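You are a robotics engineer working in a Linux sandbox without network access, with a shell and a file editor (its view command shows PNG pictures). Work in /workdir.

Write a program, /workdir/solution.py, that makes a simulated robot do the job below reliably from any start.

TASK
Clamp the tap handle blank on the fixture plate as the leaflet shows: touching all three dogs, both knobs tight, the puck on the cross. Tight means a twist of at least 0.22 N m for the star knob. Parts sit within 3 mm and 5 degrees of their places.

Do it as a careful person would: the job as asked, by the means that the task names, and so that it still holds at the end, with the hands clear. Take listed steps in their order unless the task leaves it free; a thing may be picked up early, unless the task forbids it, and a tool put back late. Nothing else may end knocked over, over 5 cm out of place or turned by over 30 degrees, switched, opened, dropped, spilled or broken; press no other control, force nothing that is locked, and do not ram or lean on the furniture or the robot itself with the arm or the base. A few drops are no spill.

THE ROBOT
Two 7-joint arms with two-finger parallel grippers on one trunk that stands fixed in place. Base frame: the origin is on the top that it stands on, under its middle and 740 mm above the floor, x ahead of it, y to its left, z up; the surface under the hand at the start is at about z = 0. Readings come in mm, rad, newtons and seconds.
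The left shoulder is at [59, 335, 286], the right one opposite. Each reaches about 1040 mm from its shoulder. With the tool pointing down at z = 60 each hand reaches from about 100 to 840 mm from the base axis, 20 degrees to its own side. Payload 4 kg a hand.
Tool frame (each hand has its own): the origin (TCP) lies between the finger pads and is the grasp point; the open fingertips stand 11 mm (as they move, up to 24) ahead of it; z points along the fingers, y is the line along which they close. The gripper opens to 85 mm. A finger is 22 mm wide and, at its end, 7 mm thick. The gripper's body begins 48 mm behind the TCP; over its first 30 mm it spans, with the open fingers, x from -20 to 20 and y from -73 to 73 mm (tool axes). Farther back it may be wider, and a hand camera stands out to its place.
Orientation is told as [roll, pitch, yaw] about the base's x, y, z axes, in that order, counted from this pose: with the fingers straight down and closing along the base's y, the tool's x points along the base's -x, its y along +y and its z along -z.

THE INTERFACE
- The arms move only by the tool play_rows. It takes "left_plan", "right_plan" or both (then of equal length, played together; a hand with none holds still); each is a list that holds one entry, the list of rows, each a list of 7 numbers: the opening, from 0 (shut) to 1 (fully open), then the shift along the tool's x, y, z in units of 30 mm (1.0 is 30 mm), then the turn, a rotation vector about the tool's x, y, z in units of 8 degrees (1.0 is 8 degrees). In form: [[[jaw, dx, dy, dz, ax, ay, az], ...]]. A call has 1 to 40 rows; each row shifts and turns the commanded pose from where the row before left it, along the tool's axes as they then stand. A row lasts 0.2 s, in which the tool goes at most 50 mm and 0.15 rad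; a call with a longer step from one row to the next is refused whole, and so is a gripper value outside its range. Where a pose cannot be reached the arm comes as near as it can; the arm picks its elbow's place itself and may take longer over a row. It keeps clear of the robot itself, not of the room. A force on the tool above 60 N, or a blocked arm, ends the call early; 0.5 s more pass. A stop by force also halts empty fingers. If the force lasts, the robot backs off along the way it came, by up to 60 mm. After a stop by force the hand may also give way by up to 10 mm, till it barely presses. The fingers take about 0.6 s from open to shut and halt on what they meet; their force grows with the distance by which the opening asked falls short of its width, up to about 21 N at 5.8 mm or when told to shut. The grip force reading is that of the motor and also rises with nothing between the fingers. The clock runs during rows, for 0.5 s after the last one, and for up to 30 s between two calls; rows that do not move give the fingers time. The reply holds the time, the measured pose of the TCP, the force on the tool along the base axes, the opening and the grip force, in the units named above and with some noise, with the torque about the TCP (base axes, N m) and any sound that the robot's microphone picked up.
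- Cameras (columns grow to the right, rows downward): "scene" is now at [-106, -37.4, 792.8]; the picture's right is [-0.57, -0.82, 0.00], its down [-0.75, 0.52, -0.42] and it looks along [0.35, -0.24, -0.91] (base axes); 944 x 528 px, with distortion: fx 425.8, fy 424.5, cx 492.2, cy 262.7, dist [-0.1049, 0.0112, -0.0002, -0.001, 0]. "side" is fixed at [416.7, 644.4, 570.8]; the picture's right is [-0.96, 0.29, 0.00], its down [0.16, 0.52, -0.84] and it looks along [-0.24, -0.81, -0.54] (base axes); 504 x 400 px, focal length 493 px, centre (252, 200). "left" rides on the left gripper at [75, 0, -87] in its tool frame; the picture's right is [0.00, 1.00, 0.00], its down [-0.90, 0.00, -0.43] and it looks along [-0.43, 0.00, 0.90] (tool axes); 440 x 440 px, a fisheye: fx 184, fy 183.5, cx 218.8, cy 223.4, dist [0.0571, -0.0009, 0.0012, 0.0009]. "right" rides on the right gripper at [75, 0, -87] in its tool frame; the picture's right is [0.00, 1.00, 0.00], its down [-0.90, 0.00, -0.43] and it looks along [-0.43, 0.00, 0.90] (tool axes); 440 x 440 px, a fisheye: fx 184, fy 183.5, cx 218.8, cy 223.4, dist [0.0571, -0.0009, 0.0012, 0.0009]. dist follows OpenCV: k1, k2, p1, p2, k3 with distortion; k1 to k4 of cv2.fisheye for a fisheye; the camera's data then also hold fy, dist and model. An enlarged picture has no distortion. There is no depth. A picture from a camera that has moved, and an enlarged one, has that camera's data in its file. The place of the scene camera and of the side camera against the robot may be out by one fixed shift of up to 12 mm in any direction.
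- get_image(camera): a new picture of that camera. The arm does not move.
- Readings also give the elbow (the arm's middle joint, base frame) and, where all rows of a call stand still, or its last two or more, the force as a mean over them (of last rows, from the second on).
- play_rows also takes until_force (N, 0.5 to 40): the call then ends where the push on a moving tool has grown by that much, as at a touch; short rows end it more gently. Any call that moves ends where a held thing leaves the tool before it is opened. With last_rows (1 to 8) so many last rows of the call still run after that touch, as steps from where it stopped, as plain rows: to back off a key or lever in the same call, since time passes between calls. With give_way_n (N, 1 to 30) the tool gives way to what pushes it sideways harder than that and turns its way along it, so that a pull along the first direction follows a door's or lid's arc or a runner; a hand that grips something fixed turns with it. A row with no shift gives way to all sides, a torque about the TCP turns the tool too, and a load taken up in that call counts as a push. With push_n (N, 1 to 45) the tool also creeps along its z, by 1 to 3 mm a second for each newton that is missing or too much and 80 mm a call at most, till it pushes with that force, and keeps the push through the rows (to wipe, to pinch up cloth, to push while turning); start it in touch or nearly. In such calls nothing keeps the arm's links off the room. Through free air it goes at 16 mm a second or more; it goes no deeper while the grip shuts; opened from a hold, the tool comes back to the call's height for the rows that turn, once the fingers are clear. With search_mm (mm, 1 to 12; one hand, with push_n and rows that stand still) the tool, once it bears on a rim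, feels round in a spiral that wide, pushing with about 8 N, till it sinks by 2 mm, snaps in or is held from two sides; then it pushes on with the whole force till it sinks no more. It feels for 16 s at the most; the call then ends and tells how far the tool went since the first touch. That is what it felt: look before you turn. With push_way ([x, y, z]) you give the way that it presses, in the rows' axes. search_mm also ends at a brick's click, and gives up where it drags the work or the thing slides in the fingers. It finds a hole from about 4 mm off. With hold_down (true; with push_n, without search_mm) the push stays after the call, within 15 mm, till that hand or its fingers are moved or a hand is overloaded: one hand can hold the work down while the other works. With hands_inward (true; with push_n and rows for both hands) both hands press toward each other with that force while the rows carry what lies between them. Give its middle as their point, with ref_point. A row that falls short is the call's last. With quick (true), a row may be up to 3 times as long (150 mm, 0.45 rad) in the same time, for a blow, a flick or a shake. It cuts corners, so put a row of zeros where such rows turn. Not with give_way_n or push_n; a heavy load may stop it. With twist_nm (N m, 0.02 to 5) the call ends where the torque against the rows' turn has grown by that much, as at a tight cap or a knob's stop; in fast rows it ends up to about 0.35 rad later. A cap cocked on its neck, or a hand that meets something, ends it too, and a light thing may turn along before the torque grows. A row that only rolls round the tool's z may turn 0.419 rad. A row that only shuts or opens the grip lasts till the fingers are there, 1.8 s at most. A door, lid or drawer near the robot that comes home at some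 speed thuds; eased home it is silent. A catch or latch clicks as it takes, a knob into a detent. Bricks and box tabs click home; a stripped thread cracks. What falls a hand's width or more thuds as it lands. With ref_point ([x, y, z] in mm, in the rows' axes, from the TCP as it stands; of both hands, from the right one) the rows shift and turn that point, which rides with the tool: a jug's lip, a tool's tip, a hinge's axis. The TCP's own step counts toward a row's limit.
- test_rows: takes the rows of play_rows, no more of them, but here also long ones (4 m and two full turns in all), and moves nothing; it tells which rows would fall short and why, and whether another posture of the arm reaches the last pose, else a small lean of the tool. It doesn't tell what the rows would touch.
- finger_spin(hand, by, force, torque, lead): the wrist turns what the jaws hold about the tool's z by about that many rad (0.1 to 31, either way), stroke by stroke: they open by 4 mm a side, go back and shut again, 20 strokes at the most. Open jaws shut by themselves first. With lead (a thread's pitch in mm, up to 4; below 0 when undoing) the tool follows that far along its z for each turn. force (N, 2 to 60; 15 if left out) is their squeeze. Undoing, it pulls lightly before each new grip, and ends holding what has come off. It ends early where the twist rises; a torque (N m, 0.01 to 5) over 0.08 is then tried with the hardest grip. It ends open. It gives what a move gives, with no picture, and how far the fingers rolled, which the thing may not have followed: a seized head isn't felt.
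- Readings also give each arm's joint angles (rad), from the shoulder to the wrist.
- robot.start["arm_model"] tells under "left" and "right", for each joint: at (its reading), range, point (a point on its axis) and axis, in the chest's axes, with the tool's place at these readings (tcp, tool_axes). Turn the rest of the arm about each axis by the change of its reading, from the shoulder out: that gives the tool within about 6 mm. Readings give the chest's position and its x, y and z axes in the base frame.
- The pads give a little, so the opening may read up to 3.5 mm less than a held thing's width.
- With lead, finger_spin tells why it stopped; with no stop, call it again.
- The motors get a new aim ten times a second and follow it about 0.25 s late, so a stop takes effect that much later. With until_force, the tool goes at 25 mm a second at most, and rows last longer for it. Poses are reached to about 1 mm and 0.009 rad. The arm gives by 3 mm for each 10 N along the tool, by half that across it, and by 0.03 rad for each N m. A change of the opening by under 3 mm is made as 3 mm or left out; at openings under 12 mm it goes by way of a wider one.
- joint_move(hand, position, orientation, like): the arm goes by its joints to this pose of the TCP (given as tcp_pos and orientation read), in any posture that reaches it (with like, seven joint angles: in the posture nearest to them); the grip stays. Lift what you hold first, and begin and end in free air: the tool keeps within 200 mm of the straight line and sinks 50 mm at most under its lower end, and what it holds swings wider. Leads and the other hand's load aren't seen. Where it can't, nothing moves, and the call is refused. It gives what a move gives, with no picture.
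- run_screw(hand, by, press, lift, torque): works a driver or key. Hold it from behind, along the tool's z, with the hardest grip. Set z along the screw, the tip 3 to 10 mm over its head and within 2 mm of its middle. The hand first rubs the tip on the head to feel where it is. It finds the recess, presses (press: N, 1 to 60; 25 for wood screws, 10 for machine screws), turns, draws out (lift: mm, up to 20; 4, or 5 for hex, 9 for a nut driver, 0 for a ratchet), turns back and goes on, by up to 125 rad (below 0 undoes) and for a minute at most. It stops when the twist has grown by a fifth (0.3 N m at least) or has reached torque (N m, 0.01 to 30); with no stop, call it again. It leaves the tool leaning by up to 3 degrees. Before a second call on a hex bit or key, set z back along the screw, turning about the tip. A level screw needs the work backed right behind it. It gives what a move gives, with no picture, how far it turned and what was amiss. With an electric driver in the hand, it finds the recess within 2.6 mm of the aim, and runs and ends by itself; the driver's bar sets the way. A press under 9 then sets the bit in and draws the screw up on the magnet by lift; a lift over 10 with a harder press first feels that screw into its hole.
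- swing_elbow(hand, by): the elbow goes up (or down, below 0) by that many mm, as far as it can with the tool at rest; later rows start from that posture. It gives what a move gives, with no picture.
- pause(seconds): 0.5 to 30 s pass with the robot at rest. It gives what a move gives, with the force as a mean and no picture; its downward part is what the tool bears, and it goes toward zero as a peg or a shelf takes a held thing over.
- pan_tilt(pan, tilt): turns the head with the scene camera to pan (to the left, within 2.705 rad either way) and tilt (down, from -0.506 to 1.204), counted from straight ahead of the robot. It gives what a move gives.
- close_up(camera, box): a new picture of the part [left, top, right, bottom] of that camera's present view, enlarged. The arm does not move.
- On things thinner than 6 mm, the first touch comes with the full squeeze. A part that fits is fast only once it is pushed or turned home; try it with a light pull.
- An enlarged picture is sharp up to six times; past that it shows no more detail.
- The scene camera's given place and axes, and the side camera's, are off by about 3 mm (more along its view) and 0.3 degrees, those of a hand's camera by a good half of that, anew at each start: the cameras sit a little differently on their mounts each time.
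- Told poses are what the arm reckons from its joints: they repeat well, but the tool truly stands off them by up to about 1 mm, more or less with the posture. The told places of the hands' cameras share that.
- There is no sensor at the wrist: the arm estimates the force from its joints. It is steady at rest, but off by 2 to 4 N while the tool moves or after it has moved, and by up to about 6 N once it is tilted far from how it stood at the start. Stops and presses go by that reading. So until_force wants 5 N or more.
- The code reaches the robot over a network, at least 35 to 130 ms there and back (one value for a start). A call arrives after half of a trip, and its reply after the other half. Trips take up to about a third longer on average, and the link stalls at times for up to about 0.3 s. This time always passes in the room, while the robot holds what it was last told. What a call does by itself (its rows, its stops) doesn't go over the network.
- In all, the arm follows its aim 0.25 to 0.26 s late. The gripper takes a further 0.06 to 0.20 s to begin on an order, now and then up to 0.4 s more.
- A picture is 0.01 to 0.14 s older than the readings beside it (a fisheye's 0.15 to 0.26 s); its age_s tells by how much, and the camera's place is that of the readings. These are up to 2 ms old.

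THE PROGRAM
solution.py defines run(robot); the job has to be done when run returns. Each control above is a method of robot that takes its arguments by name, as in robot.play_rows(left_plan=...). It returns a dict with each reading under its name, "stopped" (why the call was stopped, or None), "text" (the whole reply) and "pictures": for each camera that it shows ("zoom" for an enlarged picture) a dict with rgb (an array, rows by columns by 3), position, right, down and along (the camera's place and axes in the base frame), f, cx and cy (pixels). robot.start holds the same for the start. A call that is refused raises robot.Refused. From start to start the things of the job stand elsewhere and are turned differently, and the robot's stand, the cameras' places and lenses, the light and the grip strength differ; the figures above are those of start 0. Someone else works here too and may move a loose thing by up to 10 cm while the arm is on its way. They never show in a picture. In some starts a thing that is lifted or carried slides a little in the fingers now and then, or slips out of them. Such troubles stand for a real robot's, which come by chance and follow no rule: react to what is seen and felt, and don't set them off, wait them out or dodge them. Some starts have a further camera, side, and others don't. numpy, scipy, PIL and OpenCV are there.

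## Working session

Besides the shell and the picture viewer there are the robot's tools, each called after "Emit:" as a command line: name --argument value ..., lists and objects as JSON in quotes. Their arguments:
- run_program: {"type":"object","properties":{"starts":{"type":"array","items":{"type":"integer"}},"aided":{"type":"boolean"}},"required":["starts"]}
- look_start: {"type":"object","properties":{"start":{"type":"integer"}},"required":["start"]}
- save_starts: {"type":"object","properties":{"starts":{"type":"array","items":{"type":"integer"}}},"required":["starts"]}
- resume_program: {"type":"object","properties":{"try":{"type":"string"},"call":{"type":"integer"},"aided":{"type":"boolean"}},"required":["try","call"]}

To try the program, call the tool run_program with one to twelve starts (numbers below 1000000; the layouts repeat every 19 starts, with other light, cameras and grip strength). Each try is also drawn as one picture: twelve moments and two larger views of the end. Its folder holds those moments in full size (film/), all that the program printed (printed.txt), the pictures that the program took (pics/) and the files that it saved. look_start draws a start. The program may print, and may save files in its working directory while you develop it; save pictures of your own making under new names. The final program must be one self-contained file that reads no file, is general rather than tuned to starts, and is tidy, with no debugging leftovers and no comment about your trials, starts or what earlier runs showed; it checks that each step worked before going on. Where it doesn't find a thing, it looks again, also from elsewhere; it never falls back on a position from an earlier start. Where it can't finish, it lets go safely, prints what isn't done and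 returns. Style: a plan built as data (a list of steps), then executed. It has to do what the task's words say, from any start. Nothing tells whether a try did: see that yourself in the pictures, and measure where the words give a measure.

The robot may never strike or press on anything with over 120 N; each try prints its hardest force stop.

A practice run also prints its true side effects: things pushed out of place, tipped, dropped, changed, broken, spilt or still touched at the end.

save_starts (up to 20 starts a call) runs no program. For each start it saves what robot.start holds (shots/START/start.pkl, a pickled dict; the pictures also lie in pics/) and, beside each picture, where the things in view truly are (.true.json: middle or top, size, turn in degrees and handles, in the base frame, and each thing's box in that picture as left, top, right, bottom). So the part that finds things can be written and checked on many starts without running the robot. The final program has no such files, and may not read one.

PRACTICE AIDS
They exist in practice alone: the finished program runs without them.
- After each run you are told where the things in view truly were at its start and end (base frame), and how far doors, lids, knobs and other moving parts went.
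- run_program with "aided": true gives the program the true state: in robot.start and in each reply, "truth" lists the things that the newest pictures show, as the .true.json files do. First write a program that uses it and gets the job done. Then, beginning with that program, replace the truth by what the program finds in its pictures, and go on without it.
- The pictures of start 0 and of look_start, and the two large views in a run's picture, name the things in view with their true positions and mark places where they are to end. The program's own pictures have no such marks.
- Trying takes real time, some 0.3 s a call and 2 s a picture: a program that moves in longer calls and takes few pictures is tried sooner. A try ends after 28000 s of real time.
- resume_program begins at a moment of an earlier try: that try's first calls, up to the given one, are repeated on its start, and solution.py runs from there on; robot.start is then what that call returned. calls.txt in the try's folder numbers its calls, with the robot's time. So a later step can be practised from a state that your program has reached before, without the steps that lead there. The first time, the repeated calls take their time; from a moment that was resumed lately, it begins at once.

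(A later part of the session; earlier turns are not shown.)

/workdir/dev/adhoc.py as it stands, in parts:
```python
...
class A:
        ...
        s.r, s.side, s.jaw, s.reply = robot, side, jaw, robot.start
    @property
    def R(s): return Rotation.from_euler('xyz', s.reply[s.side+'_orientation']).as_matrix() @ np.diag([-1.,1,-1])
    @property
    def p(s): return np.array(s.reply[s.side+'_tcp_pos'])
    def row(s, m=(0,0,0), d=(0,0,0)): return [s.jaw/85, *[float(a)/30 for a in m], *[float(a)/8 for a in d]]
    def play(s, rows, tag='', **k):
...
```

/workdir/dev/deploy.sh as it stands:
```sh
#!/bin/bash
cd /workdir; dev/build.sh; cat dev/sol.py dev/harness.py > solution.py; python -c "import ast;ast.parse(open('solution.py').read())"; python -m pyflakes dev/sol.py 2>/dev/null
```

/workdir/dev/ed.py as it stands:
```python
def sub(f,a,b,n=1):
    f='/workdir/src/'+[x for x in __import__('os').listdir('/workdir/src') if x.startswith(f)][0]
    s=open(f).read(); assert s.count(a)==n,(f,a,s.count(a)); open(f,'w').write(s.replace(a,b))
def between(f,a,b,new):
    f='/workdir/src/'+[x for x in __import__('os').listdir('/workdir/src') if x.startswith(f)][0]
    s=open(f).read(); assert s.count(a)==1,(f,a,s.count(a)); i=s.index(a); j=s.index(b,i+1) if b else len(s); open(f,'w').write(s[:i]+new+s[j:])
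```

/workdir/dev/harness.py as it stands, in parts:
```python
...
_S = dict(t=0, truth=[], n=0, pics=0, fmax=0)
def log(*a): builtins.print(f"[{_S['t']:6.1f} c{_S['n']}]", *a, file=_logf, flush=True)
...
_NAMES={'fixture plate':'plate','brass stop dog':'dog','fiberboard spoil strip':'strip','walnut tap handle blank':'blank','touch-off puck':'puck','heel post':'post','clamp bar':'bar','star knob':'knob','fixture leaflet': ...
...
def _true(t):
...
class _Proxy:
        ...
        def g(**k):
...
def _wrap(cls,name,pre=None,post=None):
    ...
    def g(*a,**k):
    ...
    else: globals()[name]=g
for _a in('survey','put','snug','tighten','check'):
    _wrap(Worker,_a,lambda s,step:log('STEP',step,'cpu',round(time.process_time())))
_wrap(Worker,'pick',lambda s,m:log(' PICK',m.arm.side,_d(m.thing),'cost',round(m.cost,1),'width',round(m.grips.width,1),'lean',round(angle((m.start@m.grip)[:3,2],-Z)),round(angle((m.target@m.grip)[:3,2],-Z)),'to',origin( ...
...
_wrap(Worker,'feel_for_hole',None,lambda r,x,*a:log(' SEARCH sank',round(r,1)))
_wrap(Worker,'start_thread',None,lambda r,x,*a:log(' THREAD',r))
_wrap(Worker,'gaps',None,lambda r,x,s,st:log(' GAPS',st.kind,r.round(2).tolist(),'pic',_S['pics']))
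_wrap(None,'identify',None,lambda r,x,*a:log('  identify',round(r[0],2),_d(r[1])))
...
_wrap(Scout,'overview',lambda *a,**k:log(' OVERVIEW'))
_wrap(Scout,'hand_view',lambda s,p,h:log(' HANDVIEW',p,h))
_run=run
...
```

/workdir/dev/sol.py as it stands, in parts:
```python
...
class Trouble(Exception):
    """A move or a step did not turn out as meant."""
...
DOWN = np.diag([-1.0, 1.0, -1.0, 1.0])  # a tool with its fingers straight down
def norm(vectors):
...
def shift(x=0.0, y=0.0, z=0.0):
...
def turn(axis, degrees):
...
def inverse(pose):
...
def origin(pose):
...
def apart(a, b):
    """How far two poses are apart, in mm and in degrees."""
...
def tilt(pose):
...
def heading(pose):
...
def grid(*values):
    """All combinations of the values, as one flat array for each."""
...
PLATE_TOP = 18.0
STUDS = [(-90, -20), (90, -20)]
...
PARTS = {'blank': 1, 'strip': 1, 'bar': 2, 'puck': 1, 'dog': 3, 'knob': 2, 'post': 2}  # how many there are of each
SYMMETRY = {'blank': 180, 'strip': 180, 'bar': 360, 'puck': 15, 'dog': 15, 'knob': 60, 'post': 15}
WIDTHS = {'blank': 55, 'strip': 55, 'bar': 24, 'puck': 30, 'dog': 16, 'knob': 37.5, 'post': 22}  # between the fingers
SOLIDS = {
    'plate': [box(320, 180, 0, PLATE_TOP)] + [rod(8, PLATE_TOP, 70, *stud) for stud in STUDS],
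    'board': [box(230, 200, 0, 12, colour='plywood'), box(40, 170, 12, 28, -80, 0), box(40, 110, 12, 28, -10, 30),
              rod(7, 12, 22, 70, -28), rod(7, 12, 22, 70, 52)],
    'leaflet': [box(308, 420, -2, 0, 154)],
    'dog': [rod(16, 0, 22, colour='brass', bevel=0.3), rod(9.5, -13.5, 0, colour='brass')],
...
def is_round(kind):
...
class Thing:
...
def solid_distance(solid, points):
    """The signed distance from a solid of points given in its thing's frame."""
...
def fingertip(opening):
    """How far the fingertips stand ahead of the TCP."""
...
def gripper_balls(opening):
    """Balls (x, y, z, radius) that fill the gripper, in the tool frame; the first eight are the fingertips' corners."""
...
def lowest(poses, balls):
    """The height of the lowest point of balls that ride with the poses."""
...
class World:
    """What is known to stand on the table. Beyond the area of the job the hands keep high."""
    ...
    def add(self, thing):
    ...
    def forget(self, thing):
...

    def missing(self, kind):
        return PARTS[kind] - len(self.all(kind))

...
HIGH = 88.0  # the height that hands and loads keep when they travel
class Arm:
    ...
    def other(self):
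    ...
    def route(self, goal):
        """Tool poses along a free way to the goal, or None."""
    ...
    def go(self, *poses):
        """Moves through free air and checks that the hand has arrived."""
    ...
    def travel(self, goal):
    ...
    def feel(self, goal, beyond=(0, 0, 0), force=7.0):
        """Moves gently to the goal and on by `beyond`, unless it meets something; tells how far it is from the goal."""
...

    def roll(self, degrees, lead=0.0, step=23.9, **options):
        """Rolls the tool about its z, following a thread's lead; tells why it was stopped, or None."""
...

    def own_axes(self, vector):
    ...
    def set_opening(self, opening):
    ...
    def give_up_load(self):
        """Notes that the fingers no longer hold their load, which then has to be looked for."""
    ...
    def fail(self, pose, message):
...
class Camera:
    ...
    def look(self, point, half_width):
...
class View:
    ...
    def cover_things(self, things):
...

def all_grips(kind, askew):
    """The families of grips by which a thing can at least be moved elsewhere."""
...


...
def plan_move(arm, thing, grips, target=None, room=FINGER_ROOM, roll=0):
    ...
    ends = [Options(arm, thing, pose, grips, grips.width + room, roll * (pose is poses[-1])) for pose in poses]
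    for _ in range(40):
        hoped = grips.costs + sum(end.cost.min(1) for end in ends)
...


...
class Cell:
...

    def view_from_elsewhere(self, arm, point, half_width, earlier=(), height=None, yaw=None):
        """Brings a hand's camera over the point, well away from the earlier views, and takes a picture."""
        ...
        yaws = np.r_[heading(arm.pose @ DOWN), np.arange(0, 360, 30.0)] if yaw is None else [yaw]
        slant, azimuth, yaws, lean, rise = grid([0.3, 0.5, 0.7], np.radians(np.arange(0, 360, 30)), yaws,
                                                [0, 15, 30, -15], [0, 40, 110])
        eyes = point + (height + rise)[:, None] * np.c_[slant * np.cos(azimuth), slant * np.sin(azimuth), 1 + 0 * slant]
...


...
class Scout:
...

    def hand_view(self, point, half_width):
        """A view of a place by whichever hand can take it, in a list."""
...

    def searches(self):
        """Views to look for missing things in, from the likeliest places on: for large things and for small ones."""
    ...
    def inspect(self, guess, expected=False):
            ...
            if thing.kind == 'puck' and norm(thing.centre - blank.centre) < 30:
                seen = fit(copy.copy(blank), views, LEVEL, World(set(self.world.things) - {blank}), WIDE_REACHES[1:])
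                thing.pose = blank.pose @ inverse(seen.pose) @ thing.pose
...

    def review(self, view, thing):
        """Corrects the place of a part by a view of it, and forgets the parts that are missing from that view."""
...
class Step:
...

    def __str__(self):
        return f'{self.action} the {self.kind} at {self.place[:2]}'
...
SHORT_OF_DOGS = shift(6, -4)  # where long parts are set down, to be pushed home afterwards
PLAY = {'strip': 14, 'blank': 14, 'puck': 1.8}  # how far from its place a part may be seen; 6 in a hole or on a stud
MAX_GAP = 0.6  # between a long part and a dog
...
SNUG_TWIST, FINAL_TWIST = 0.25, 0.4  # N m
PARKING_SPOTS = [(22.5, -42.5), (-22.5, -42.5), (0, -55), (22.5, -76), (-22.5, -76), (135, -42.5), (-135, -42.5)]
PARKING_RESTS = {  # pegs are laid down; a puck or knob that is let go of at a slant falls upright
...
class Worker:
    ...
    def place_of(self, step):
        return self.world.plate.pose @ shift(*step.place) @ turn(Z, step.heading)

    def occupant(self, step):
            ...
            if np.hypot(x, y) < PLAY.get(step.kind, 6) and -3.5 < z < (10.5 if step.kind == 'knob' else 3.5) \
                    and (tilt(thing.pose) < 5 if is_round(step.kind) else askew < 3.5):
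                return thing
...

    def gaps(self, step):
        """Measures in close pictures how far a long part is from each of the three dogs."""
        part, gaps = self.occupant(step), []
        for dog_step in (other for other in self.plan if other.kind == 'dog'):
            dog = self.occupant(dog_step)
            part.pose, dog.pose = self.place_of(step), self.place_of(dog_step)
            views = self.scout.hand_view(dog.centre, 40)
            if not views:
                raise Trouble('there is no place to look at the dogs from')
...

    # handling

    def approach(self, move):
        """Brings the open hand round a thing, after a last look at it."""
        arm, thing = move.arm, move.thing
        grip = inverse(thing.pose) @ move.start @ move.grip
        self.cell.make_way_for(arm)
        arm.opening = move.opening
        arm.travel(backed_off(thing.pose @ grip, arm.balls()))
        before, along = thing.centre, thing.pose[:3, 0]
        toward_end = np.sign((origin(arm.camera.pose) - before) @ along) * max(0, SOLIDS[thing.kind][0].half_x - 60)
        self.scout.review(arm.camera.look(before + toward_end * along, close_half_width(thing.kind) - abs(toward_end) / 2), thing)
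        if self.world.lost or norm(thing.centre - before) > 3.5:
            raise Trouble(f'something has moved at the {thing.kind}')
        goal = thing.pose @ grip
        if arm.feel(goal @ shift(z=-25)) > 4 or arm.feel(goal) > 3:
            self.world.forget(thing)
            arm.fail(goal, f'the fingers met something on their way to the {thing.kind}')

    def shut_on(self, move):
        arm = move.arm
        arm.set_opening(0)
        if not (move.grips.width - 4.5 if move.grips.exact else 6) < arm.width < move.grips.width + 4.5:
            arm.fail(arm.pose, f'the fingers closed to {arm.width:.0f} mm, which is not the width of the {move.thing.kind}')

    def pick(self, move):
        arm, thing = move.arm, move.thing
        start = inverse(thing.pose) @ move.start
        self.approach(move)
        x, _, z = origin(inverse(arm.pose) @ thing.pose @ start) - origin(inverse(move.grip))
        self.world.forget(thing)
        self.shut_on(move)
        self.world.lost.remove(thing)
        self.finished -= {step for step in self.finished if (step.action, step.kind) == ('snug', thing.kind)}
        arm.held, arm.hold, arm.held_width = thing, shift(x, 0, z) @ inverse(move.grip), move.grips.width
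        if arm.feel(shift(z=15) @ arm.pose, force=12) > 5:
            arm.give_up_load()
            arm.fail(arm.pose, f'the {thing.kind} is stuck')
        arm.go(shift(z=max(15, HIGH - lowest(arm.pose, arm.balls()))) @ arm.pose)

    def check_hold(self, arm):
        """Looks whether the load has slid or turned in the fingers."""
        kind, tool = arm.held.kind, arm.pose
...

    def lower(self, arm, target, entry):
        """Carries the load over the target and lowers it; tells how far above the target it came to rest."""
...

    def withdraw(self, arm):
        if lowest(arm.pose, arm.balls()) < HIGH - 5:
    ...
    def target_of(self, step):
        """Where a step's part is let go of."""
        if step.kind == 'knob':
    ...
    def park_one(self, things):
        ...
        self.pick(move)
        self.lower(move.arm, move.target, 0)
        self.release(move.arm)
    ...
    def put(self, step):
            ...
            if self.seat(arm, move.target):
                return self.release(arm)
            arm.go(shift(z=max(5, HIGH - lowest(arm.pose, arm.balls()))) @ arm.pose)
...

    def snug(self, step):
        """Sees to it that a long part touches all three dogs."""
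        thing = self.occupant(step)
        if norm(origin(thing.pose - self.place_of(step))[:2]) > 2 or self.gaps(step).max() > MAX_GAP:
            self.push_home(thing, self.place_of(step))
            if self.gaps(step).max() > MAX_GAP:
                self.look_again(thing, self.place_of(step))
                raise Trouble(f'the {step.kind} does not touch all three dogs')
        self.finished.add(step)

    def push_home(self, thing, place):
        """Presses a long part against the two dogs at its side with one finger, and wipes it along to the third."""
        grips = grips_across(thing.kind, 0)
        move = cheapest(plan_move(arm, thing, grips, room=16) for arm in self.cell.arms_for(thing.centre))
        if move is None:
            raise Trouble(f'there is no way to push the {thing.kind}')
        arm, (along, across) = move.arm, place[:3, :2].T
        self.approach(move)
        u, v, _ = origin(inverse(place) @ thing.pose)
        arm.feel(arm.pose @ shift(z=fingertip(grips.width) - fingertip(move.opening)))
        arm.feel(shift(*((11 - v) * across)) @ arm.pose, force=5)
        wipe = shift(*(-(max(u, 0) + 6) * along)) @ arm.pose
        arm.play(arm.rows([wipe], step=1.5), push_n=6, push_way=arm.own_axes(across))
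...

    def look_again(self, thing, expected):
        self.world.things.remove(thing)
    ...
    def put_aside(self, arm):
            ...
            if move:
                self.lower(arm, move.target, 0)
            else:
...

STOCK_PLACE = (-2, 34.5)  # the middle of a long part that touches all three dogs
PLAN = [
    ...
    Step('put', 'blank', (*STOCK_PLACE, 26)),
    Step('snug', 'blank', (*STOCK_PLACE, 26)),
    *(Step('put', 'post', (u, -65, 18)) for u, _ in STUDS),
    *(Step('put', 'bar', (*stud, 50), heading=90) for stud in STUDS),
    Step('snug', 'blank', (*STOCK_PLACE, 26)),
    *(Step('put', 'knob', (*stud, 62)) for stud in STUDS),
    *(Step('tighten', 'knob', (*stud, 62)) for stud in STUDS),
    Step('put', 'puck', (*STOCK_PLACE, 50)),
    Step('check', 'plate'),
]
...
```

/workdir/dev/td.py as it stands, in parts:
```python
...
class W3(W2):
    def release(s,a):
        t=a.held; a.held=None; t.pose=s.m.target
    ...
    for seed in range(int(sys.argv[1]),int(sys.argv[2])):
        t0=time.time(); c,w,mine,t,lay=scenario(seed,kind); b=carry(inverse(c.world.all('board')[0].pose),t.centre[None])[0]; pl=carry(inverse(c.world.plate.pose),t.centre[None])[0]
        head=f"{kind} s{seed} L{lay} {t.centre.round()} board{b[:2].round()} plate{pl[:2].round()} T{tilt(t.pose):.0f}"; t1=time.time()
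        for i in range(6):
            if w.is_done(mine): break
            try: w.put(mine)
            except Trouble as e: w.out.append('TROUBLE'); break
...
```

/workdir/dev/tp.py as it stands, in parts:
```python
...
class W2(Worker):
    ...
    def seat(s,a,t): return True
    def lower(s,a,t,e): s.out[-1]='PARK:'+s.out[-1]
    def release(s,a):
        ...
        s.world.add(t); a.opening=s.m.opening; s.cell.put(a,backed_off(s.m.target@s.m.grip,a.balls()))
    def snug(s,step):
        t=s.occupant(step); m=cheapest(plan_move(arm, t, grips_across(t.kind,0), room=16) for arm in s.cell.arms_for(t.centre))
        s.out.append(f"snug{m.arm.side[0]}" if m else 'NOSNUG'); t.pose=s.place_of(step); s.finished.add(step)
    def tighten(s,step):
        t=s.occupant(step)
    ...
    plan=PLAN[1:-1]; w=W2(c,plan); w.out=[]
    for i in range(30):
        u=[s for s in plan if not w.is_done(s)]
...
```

```bash
cd /workdir/dev; cp -r ../src /tmp/src_022; cat > e9.py <<'EOF'
from ed import *
sub('p2',"SYMMETRY = {'blank': 180,","SYMMETRY = {'plate': 360, 'blank': 180,")
sub('p3',"""    def roll(self, degrees""","""    def settle(self, goal):
        \"\"\"Works off the last millimetre to a goal.\"\"\"
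        for _ in range(3):
            if apart(self.pose, goal)[0] > 0.6:
                self.go(goal)

    def roll(self, degrees""")
# grips at a place on the plate
sub('p6',"""def all_grips(kind, askew):""","""def grips_at(point, facing, width=0, opening=0):
    \"\"\"Ways to have the fingertips at a point of the plate, with upright sides that face a heading.

    These sides are the pads if the fingers are to shut to a width, else the edges of the shut fingers.
    \"\"\"
    lean, flip = grid(range(-30, 31, 15), (0, 180))
    axes = turn(Z, facing) @ turn(X, lean) @ turn(Z, flip + 90 * (width > 0)) @ DOWN @ shift(z=-fingertip(width))
    return Grips(opening, shift(*point) @ shift(z=-lowest(axes, gripper_balls(width)[:8])) @ axes, np.abs(lean) / 15)


def all_grips(kind, askew):""")
sub('p7',"earlier=(), height=None, yaw=None):","earlier=(), height=None, yaw=None, sides=range(0, 360, 30)):")
sub('p7',"np.radians(np.arange(0, 360, 30)), yaws,\n                                                [0, 15, 30, -15], [0, 40, 110])","np.radians(sides), yaws, [0, 15, 30, -15], [0, 40, 110])")
between('p7',"    def hand_view(self","    def searches",'''    def hand_view(self, point, half_width, **choices):
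        """A view of a place by whichever hand can take it, in a list."""
        views = (self.cell.view_from_elsewhere(arm, point, half_width, **choices) for arm in self.cell.arms_for(point))
        return list(itertools.islice(filter(None, views), 1))

''')
sub('p7',"""    def review(self, view, thing):""","""    def locate(self, thing, place):
        \"\"\"Finds a flat part anew that lies near its place on the plate; tells how far off it is, in mm and degrees.\"\"\"
        views = self.hand_view(thing.centre, close_half_width(thing.kind))
        if views:
            self.follow_plate(views[0])
            place = self.world.plate.pose @ place
            centre, rests = Thing(thing.kind, place).centre, turn(Z, heading(place) + np.arange(-12, 13.0))
            thing.pose = search(thing.kind, views, rests, centre[:2] - 25, centre[:2] + 25, centre[2:], 1.5, 1)[0][1]
            if support(fit(thing, views, SLIDING, self.world), views, self.world)[0] > 0.2:
                return apart(thing.pose, place)
        self.world.forget(thing)
        raise Trouble(f'the {thing.kind} is not to be seen at its place')

    def gap(self, part, dog):
        \"\"\"Measures in a close view along a long part's side how far it is from the top of a dog, which may lean.\"\"\"
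        x, y, _ = origin(inverse(part.pose) @ dog.pose)
        outward = np.sign(y) * Y if abs(x) < SOLIDS[part.kind][0].half_x else np.sign(x) * X
        along = heading(part.pose) + 90 * outward[0]
        views = self.hand_view(dog.centre - 14 * part.pose[:3, :3] @ outward, 42, sides=(along, along + 180))
        if not views:
            raise Trouble('there is no place to look at the dogs from')
        seen = [fit(copy.copy(thing), views, SLIDING, self.world.without(thing), WIDE_REACHES[2:]) for thing in (part, dog)]
        place = origin(inverse(seen[0].pose) @ seen[1].pose) * [1, 1, 0] + Z
        return solid_distance(SOLIDS[part.kind][0], place[None])[0] - WIDTHS['dog'] / 2

    def review(self, view, thing):""")
sub('p7',"World(set(self.world.things) - {blank})","self.world.without(blank)")
sub('p2',"""    def missing(self, kind):""","""    def without(self, thing):
        return World(other for other in self.things if other is not thing)

    def missing(self, kind):""")

sub('p8',"""    def __str__(self):""","""    @property
    def pose(self):
        return shift(*self.place) @ turn(Z, self.heading)

    def __str__(self):""")
between('p8',"PLAY = {","PARKING_SPOTS","""PLAY = {'strip': 25, 'blank': 25, 'puck': 1.8}  # how far from its place a part may be seen; 6 in a hole or on a stud
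MAX_GAP = 0.5  # between the blank and a dog
FLUSH = PLATE_TOP + 3  # the height of fingertips that bear on both the strip and the blank
SHOVES = [((-125, 18), 0), ((24, -27.5), 90), ((125, 0), 180)]  # where on a long part, and toward which heading
STUD_TOP, THREAD_PITCH = 70.0, 1.25
KNOB_DROP = 4.5  # a knob that catches on its stud while it is held jolts the plate, so it is let go of just above
SNUG_TWIST, FINAL_TWIST = 0.25, 0.4  # N m
""")
sub('p8',"return self.world.plate.pose @ shift(*step.place) @ turn(Z, step.heading)","return self.world.plate.pose @ step.pose")
sub('p8',"(tilt(thing.pose) < 5 if is_round(step.kind) else askew < 3.5):","tilt(thing.pose) < (8 if step.kind == 'dog' else 4) and (is_round(step.kind) or askew < 13):")
between('p8',"    def gaps(self, step):","    # handling",'''    def gaps(self, step):
        """How far the blank is from each of the three dogs."""
        dog_steps = [other for other in self.plan if other.kind == 'dog']
        for dog_step in dog_steps:
            self.occupant(dog_step).pose = self.place_of(dog_step)
        return np.array([self.scout.gap(self.occupant(step), self.occupant(dog_step)) for dog_step in dog_steps])

''')
between('p8',"    def approach(self, move):","    def shut_on",'''    def approach(self, move):
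        """Brings the fingers down at a thing, after a last look at it; tells the pose that they are meant to have."""
        arm, thing = move.arm, move.thing
        grip = inverse(thing.pose) @ move.start @ move.grip
        self.cell.make_way_for(arm)
        arm.opening = move.opening
        arm.travel(backed_off(thing.pose @ grip, arm.balls()))
        if thing is self.world.plate:
            self.scout.follow_plate(arm.camera.look(origin(thing.pose @ grip), 110))
        else:
            self.last_look(arm.camera, thing)
        goal = thing.pose @ grip
        if arm.feel(goal @ shift(z=-25)) > 4 or arm.feel(goal) > 3:
            if thing.kind in PARTS:
                self.world.forget(thing)
            arm.fail(goal, f'the fingers met something on their way to the {thing.kind}')
        return goal

    def last_look(self, camera, thing):
        before, along = thing.centre, thing.pose[:3, 0]
        toward_end = np.sign((origin(camera.pose) - before) @ along) * max(0, SOLIDS[thing.kind][0].half_x - 60)
        self.scout.review(camera.look(before + toward_end * along, close_half_width(thing.kind) - abs(toward_end) / 2), thing)
        if self.world.lost or norm(thing.centre - before) > 3.5:
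            raise Trouble(f'something has moved at the {thing.kind}')

    def reach(self, grips):
        """Brings the fingers of a hand down at a point of the plate; tells the arm and the pose it is meant to have."""
        plate = self.world.plate
        move = cheapest(plan_move(arm, plate, grips, room=0) for arm in self.cell.arms_for(origin(plate.pose @ grips.tools[0])))
        if move is None:
            raise Trouble('there is no room for the fingers on the plate')
        return move.arm, self.approach(move)

    def shove(self, step, spot, facing):
        """Pushes the strip and what lies on it with the edge of the shut fingers, to a little past their place."""
        thing, place, way = self.occupant(step), self.place_of(step), turn(Z, facing)[:3, 0]
        off = origin(inverse(place) @ thing.pose @ shift(*spot) - shift(*spot))
        stroke = 7 + max(0, -off @ way)
        start = np.r_[np.add(step.place[:2], spot), FLUSH] - (11 + stroke) * way
        arm, pose = self.reach(grips_at(start, facing))
        arm.feel(shift(*(stroke + 2) * place[:3, :3] @ way) @ pose, force=8)
        thing.pose = place @ shift(*(off - (off @ way) * way))
        arm.go(pose)
        self.withdraw(arm)

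    def pinch(self, point, facing, width):
        """Shuts the fingers at a point of the plate and opens them again, which squares what lies between them."""
        arm, pose = self.reach(grips_at(point, facing, width, width + 22))
        arm.settle(pose)
        arm.set_opening(0)
        squared = abs(arm.width - width) < 4
        arm.set_opening(width + 12)
        self.withdraw(arm)
        if not squared:
            raise Trouble('the fingers did not close on what they were to square')

''')
between('p8',"    def lower(self, arm","    def withdraw",'''    def aim(self, arm, target, entry=0):
        """Carries the load to right above the target; tells the tool's pose that brings it there."""
        plate, balls = self.world.plate, arm.balls()
        on_plate = inverse(plate.pose) @ target
        goal = target @ inverse(arm.hold)
        arm.travel(shift(z=max(entry + 15, HIGH - lowest(goal, balls))) @ goal)
        self.check_hold(arm)
        view = arm.camera.look(origin(target), 110)
        view.cover_things([Thing(arm.held.kind, arm.pose @ arm.hold)])
        self.scout.follow_plate(view)
        goal = plate.pose @ on_plate @ inverse(arm.hold)
        arm.go(shift(z=origin(arm.pose - goal)[2]) @ goal)
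        return goal

    def lower(self, arm, target, entry=0):
        """Carries the load over the target and lowers it; tells how far above the target it came to rest."""
        goal = self.aim(arm, target, entry)
        if arm.feel(shift(z=entry + 6) @ goal) < 4:
            arm.go(shift(z=entry + 4) @ goal)
            arm.feel(goal, beyond=-4 * Z, force=6)
        return origin(arm.pose - goal)[2]

    def feel_for_hole(self, arm):
        """Presses down and feels round till the load sinks; tells how far it sank."""
        before = arm.pose
        arm.play([arm.row()] * 3, push_n=10, search_mm=4, push_way=arm.own_axes(-Z))
        return origin(before - arm.pose)[2]

    def seat(self, arm, target):
        """Brings the load to where it can be let go of at the target; tells whether it got there."""
        if arm.held.kind == 'knob':
            goal = self.aim(arm, shift(z=KNOB_DROP) @ target)
            if arm.feel(goal) < 2.5:
                arm.settle(goal)
            return apart(arm.pose, goal)[0] < 4
        entry = ENTRY.get(arm.held.kind, 0)
        left = self.lower(arm, target, entry)
        if entry and 3 < left < entry + 5:
            left -= self.feel_for_hole(arm)
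        return left < max(4, entry - 6)

    def release(self, arm, drop=0.0):
        """Lets go of the load, draws the hand back and looks at where the thing has come to lie."""
        thing = arm.give_up_load()
        thing.pose = shift(z=-drop) @ thing.pose
        arm.set_opening(arm.held_width + FINGER_ROOM)
        self.withdraw(arm)
        if self.scout.inspect(levelled(thing) if tilt(thing.pose) < 10 else thing, expected=tilt(thing.pose) < 10):
            self.world.lost.remove(thing)

''')
sub('p8','"""Where a step\'s part is let go of."""','"""Where a step\'s part is set down."""')
sub('p8',"self.lower(move.arm, move.target, 0)","self.lower(move.arm, move.target)")
sub('p8',"self.lower(arm, move.target, 0)","self.lower(arm, move.target)")
sub('p8',"return self.release(arm)","return self.release(arm, KNOB_DROP * (step.kind == 'knob'))")
between('p8',"    def snug(self, step):","    def look_again",'''    def snug(self, step):
        """Looks whether a long part is at the dogs, and pushes it there if it is not.

        The dogs sit loosely and would lean if the blank were pushed against them. The strip meets them at their feet,
        so the fingers always bear on both parts, and leave the blank flush with the strip.
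        """
        leeway = 0.1 * self.tries[step]
        near = self.scout.locate(self.occupant(step), step.pose)[0] < 1.5 + 2 * leeway
        wide = near and step.kind == 'blank' and self.gaps(step) > MAX_GAP + leeway
        if near and not np.any(wide):
            return self.finished.add(step)
        for spot, facing in SHOVES if near and wide[0] and leeway else SHOVES[1:]:
            self.shove(step, spot, facing)
        self.pinch((22, step.place[1] + 1.2, FLUSH), 90, WIDTHS[step.kind])

    def square(self, step):
        """Looks whether a bar lies square to the blank, and turns it by its heel if it does not."""
        if self.scout.locate(self.occupant(step), step.pose)[1] < 2.5:
            return self.finished.add(step)
        self.pinch(origin(step.pose @ shift(-44, 0, 2)), 0, WIDTHS['bar'])

''')
sub('p9',"STOCK_PLACE = (-2, 34.5)","STOCK_PLACE = (-2.4, 34.9)")
sub('p9',"""    Step('snug', 'blank', (*STOCK_PLACE, 26)),
    *(Step('put', 'knob', (*stud, 62)) for stud in STUDS),
""","""    *(Step('put', 'knob', (*stud, 62)) for stud in STUDS),
    Step('snug', 'blank', (*STOCK_PLACE, 26)),
    *(Step('square', 'bar', (*stud, 50), heading=90) for stud in STUDS),
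""")
EOF
python e9.py && python - <<'EOF'
s=open('harness.py').read()
s=s.replace("for _a in('survey','put','snug','tighten','check'):\n    _wrap(Worker,_a,lambda s,step:log('STEP',step,'cpu',round(time.process_time())))",
"""def _dump(w):
    c=w.cell
    d=dict(things=[(t.kind,t.pose) for t in w.world.things],area=w.world.area,fin=[i for i,s in enumerate(PLAN) if s in w.finished],start=_S['start'],
        cams=[(k.mount,k.correction) for k in (c.arms[0].camera,c.arms[1].camera,c.scene)],open=[a.opening for a in c.arms])
    _S.setdefault('states',{})[_S['n']]=d; pickle.dump(_S['states'],open('states.pkl','wb'))
def _stock():
    return ' '.join(f"{_NAMES[x['name']]}{[int(c) for c in x['centre']]}y{x['yaw']:.0f}t{x['tilt']}".replace(', ',',') for x in _S['truth'] if _NAMES.get(x['name']) in('dog','blank','strip','plate'))
for _a in('survey','put','snug','square','tighten','check'):
    _wrap(Worker,_a,lambda s,step:(_dump(s),log('STEP',step,'cpu',round(time.process_time()))))
_wrap(Worker,'shove',lambda s,st,sp,f:log(' SHOVE',sp,f),lambda r,x,*a:log(' SHOVED',_stock()))
_wrap(Worker,'pinch',lambda s,p,f,w:log(' PINCH',p,f),lambda r,x,*a:log(' PINCHED',_stock()))
_wrap(Worker,'seat',None,lambda r,x,s,arm,t:log(' SEAT',r,arm.held.kind,_true(Thing(arm.held.kind,arm.pose@arm.hold))))
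_wrap(Scout,'locate',lambda *a:_S.__setitem__('sups',[]),lambda r,x,s,t,p:log(' LOCATE',t.kind,'off',origin(inverse(s.world.plate.pose@p)@t.pose)[:2],round(r[1],1),_true(t),_S['sups'],'pic',_S['pics']))
_wrap(Worker,'check',lambda s,st:s.gaps([x for x in PLAN if x.kind=='blank'][0]))""")
s=s.replace("_wrap(Worker,'start_thread',None,lambda r,x,*a:log(' THREAD',r))\n","")
s=s.replace("r.round(2).tolist(),'pic',_S['pics']))","r.round(2).tolist(),'pic',_S['pics'],'dog tilts',[_true(s.occupant(d))[-20:].split('trueT')[-1].split()[0] for d in PLAN if d.kind=='dog']))")
s=s.replace("lambda s,p,h:log(' HANDVIEW',p,h)","lambda s,p,h,**k:log(' HANDVIEW',p,h)")
s=s.replace("""    t0=time.time()
    try: _run(_Proxy(robot))""","""    t0=time.time()
    proxy=_Proxy(robot)
    if 'arm_model' in robot.start: _S['start']={k:v for k,v in robot.start.items() if k!='truth'}
    else: exec(open('/workdir/dev/resume.py').read(),globals()); _resume(proxy)
    try: _run(proxy)""")
open('harness.py','w').write(s)
EOF
./deploy.sh; sed -i "s/    def lower(s,a,t,e):/    def lower(s,a,t,e=0):/; s/    def release(s,a):/    def release(s,a,drop=0):/" tp.py; grep -n 'def lower\|def release' td.py; python - <<'EOF'
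s=open('tp.py').read()
i=s.index("    def snug(s,step):"); j=s.index("    def tighten")
s=s[:i]+'''    def tryreach(s,g):
        p=s.world.plate; m=cheapest(plan_move(arm,p,g,room=0) for arm in s.cell.arms_for(origin(p.pose@g.tools[0])))
        if not m: return 'NONE'
        for a in s.cell.arms:
            if a is not m.arm: s.cell.put(a,a.rest)
        m.arm.opening=m.opening; h=backed_off(m.start@m.grip,m.arm.balls()); r=m.arm.route(h); s.cell.put(m.arm,h)
        return f"{m.arm.side[0]}{m.cost:.0f}/{lean(m.start@m.grip):.0f}"+('' if r else '!r')
    def snug(s,step):
        t=s.occupant(step); t.pose=s.place_of(step); o=[]
        for spot,f in SHOVES:
            o.append(s.tryreach(grips_at(np.r_[np.add(step.place[:2],spot),FLUSH]-18*turn(Z,f)[:3,0],f)))
        o.append(s.tryreach(grips_at((22,36.1,FLUSH),90,55,77)))
        s.out.append('SN['+' '.join(o)+']'); s.finished.add(step)
    def square(s,step):
        s.out.append('SQ'+s.tryreach(grips_at(origin(step.pose@shift(-44,0,2)),0,24,46))); s.finished.add(step)
'''+s[j:]
s=s.replace("range(30)","range(40)")
open('tp.py','w').write(s)
EOF
(python tp.py 0 > o0.txt 2>&1 & python tp.py 1 > o1.txt 2>&1; wait); cat o0.txt o1.txt | sed -E 's/(PARK:)?(dog|post|knob|puck|bar|strip|blank)[LR][0-9]+\([0-9>]+\)E? //g'
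```

```text
32:    def release(s,a):
0 SN[r1/0 r3/15 r3/15 r3/15] SN[r1/0 r3/15 r3/15 r3/15] SN[r2/0 r3/15 r3/15 r3/15] SQr1/0 SQr1/0 tightr240 tightr240 5.3
2 SN[r0/0 r2/15 r3/15 r2/15] SN[r0/0 r2/15 r3/15 r2/15] SN[l1/0 l1/0 l1/0 l0/0] SQl1/0 SQl0/0 tightl240 tightl240 5.3
4 SN[r0/0 r2/15 r2/15 r2/15] SN[r0/0 r2/15 r2/15 r2/15] SN[l0/0 l1/0 l1/0 l0/0] SQl1/0 SQl0/0 tightl240 tightl240 4.5
6 SN[r0/0 r3/15 r2/15 r2/15] SN[r0/0 r3/15 r2/15 r2/15] SN[l1/0 l1/0 l1/0 l0/0] SQl1/0 SQl2/0 tightl240 tightl240 5.4
8 SN[r1/0 r2/15 r3/15 r3/15] SN[r1/0 r2/15 r3/15 r3/15] SN[l0/0 l1/0 l1/0 l0/0] SQl1/0 SQl0/0 tightl240 tightl240 10.6
10 SN[r1/0 r2/15 r2/15 r2/15] SN[r1/0 r2/15 r2/15 r2/15] SN[r1/0 r2/15 r2/15 r2/15] SQr1/0 SQr1/0 tightr240 tightr240 7.9
12 SN[r0/0 r2/0 r2/15 r2/0] SN[r0/0 r2/0 r2/15 r2/0] SN[l0/0 l1/0 l1/0 l0/0] SQl1/0 SQl1/0 tightl240 tightl240 8.9
14 SN[r1/0 r2/0 r2/15 r2/15] SN[r1/0 r2/0 r2/15 r2/15] SN[l0/0 l1/0 l1/0 l0/0] SQl1/0 SQl0/0 tightl240 tightl240 12.3
16 SN[r1/0 r5/30 r3/15 r3/15] SN[r1/0 r5/30 r3/15 r3/15] SN[l1/0 l1/0 r3/15 r4/15] SQr3/0 SQl3/15 tightl240 tightl120 4.0
18 SN[r0/0 r2/15 r2/15 r2/0] SN[r0/0 r2/15 r2/15 r2/0] SN[r0/0 r2/15 r2/15 r2/0] SQr1/0 SQr4/15 tightr240 tightr240 10.1
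1 SN[r0/0 r2/15 r3/15 r2/15] SN[r0/0 r2/15 r3/15 r2/15] SN[l1/0 l1/0 l1/0 l0/0] SQl1/0 SQl0/0 tightl240 tightl240 9.9
3 SN[r0/0 r2/15 r2/15 r2/15] SN[r0/0 r2/15 r2/15 r2/15] SN[l1/0 l1/0 l1/0 l0/0] SQl1/0 SQl0/0 tightl240 tightl240 4.6
5 SN[r0/0 r2/15 r2/15 r2/15] SN[r0/0 r2/15 r2/15 r2/15] SN[l0/0 l1/0 l1/0 l0/0] SQl1/0 SQl0/0 tightl240 tightl240 11.2
7 SN[r1/0 r4/30 r3/15 r3/15] SN[r1/0 r4/30 r3/15 r3/15] SN[l1/0 l1/0 r3/15 r4/15] SQr3/0 SQl3/15 tightl240 tightl120 10.3
9 SN[r1/0 r2/15 r1/0 r1/0] SN[r1/0 r2/15 r1/0 r1/0] SN[l2/0 l1/0 l1/0 l0/0] SQl1/0 SQl0/0 tightl240 tightl240 3.9
11 SN[r0/0 r2/15 r2/15 r2/15] SN[r0/0 r2/15 r2/15 r2/15] SN[l0/0 l1/0 l1/0 l0/0] SQl1/0 SQl0/0 tightl240 tightl240 9.8
13 SN[r1/0 r3/15 r2/15 r2/15] SN[r1/0 r3/15 r2/15 r2/15] SN[l0/0 l1/0 r2/15 r3/15] SQr2/15 SQr4/30 tightr240 tightl240 4.8
15 SN[r1/0 r5/30 r3/15 r3/15] SN[r1/0 r5/30 r3/15 r3/15] SN[l1/0 l1/0 r3/15 r4/15] SQr3/0 SQl3/15 tightl240 tightl120 8.1
17 SN[r0/0 r2/15 r3/15 r2/15] SN[r0/0 r2/15 r3/15 r2/15] SN[l2/15 l0/0 l1/0 l0/0] SQl1/0 SQl0/0 tightl240 tightl240 7.1
```

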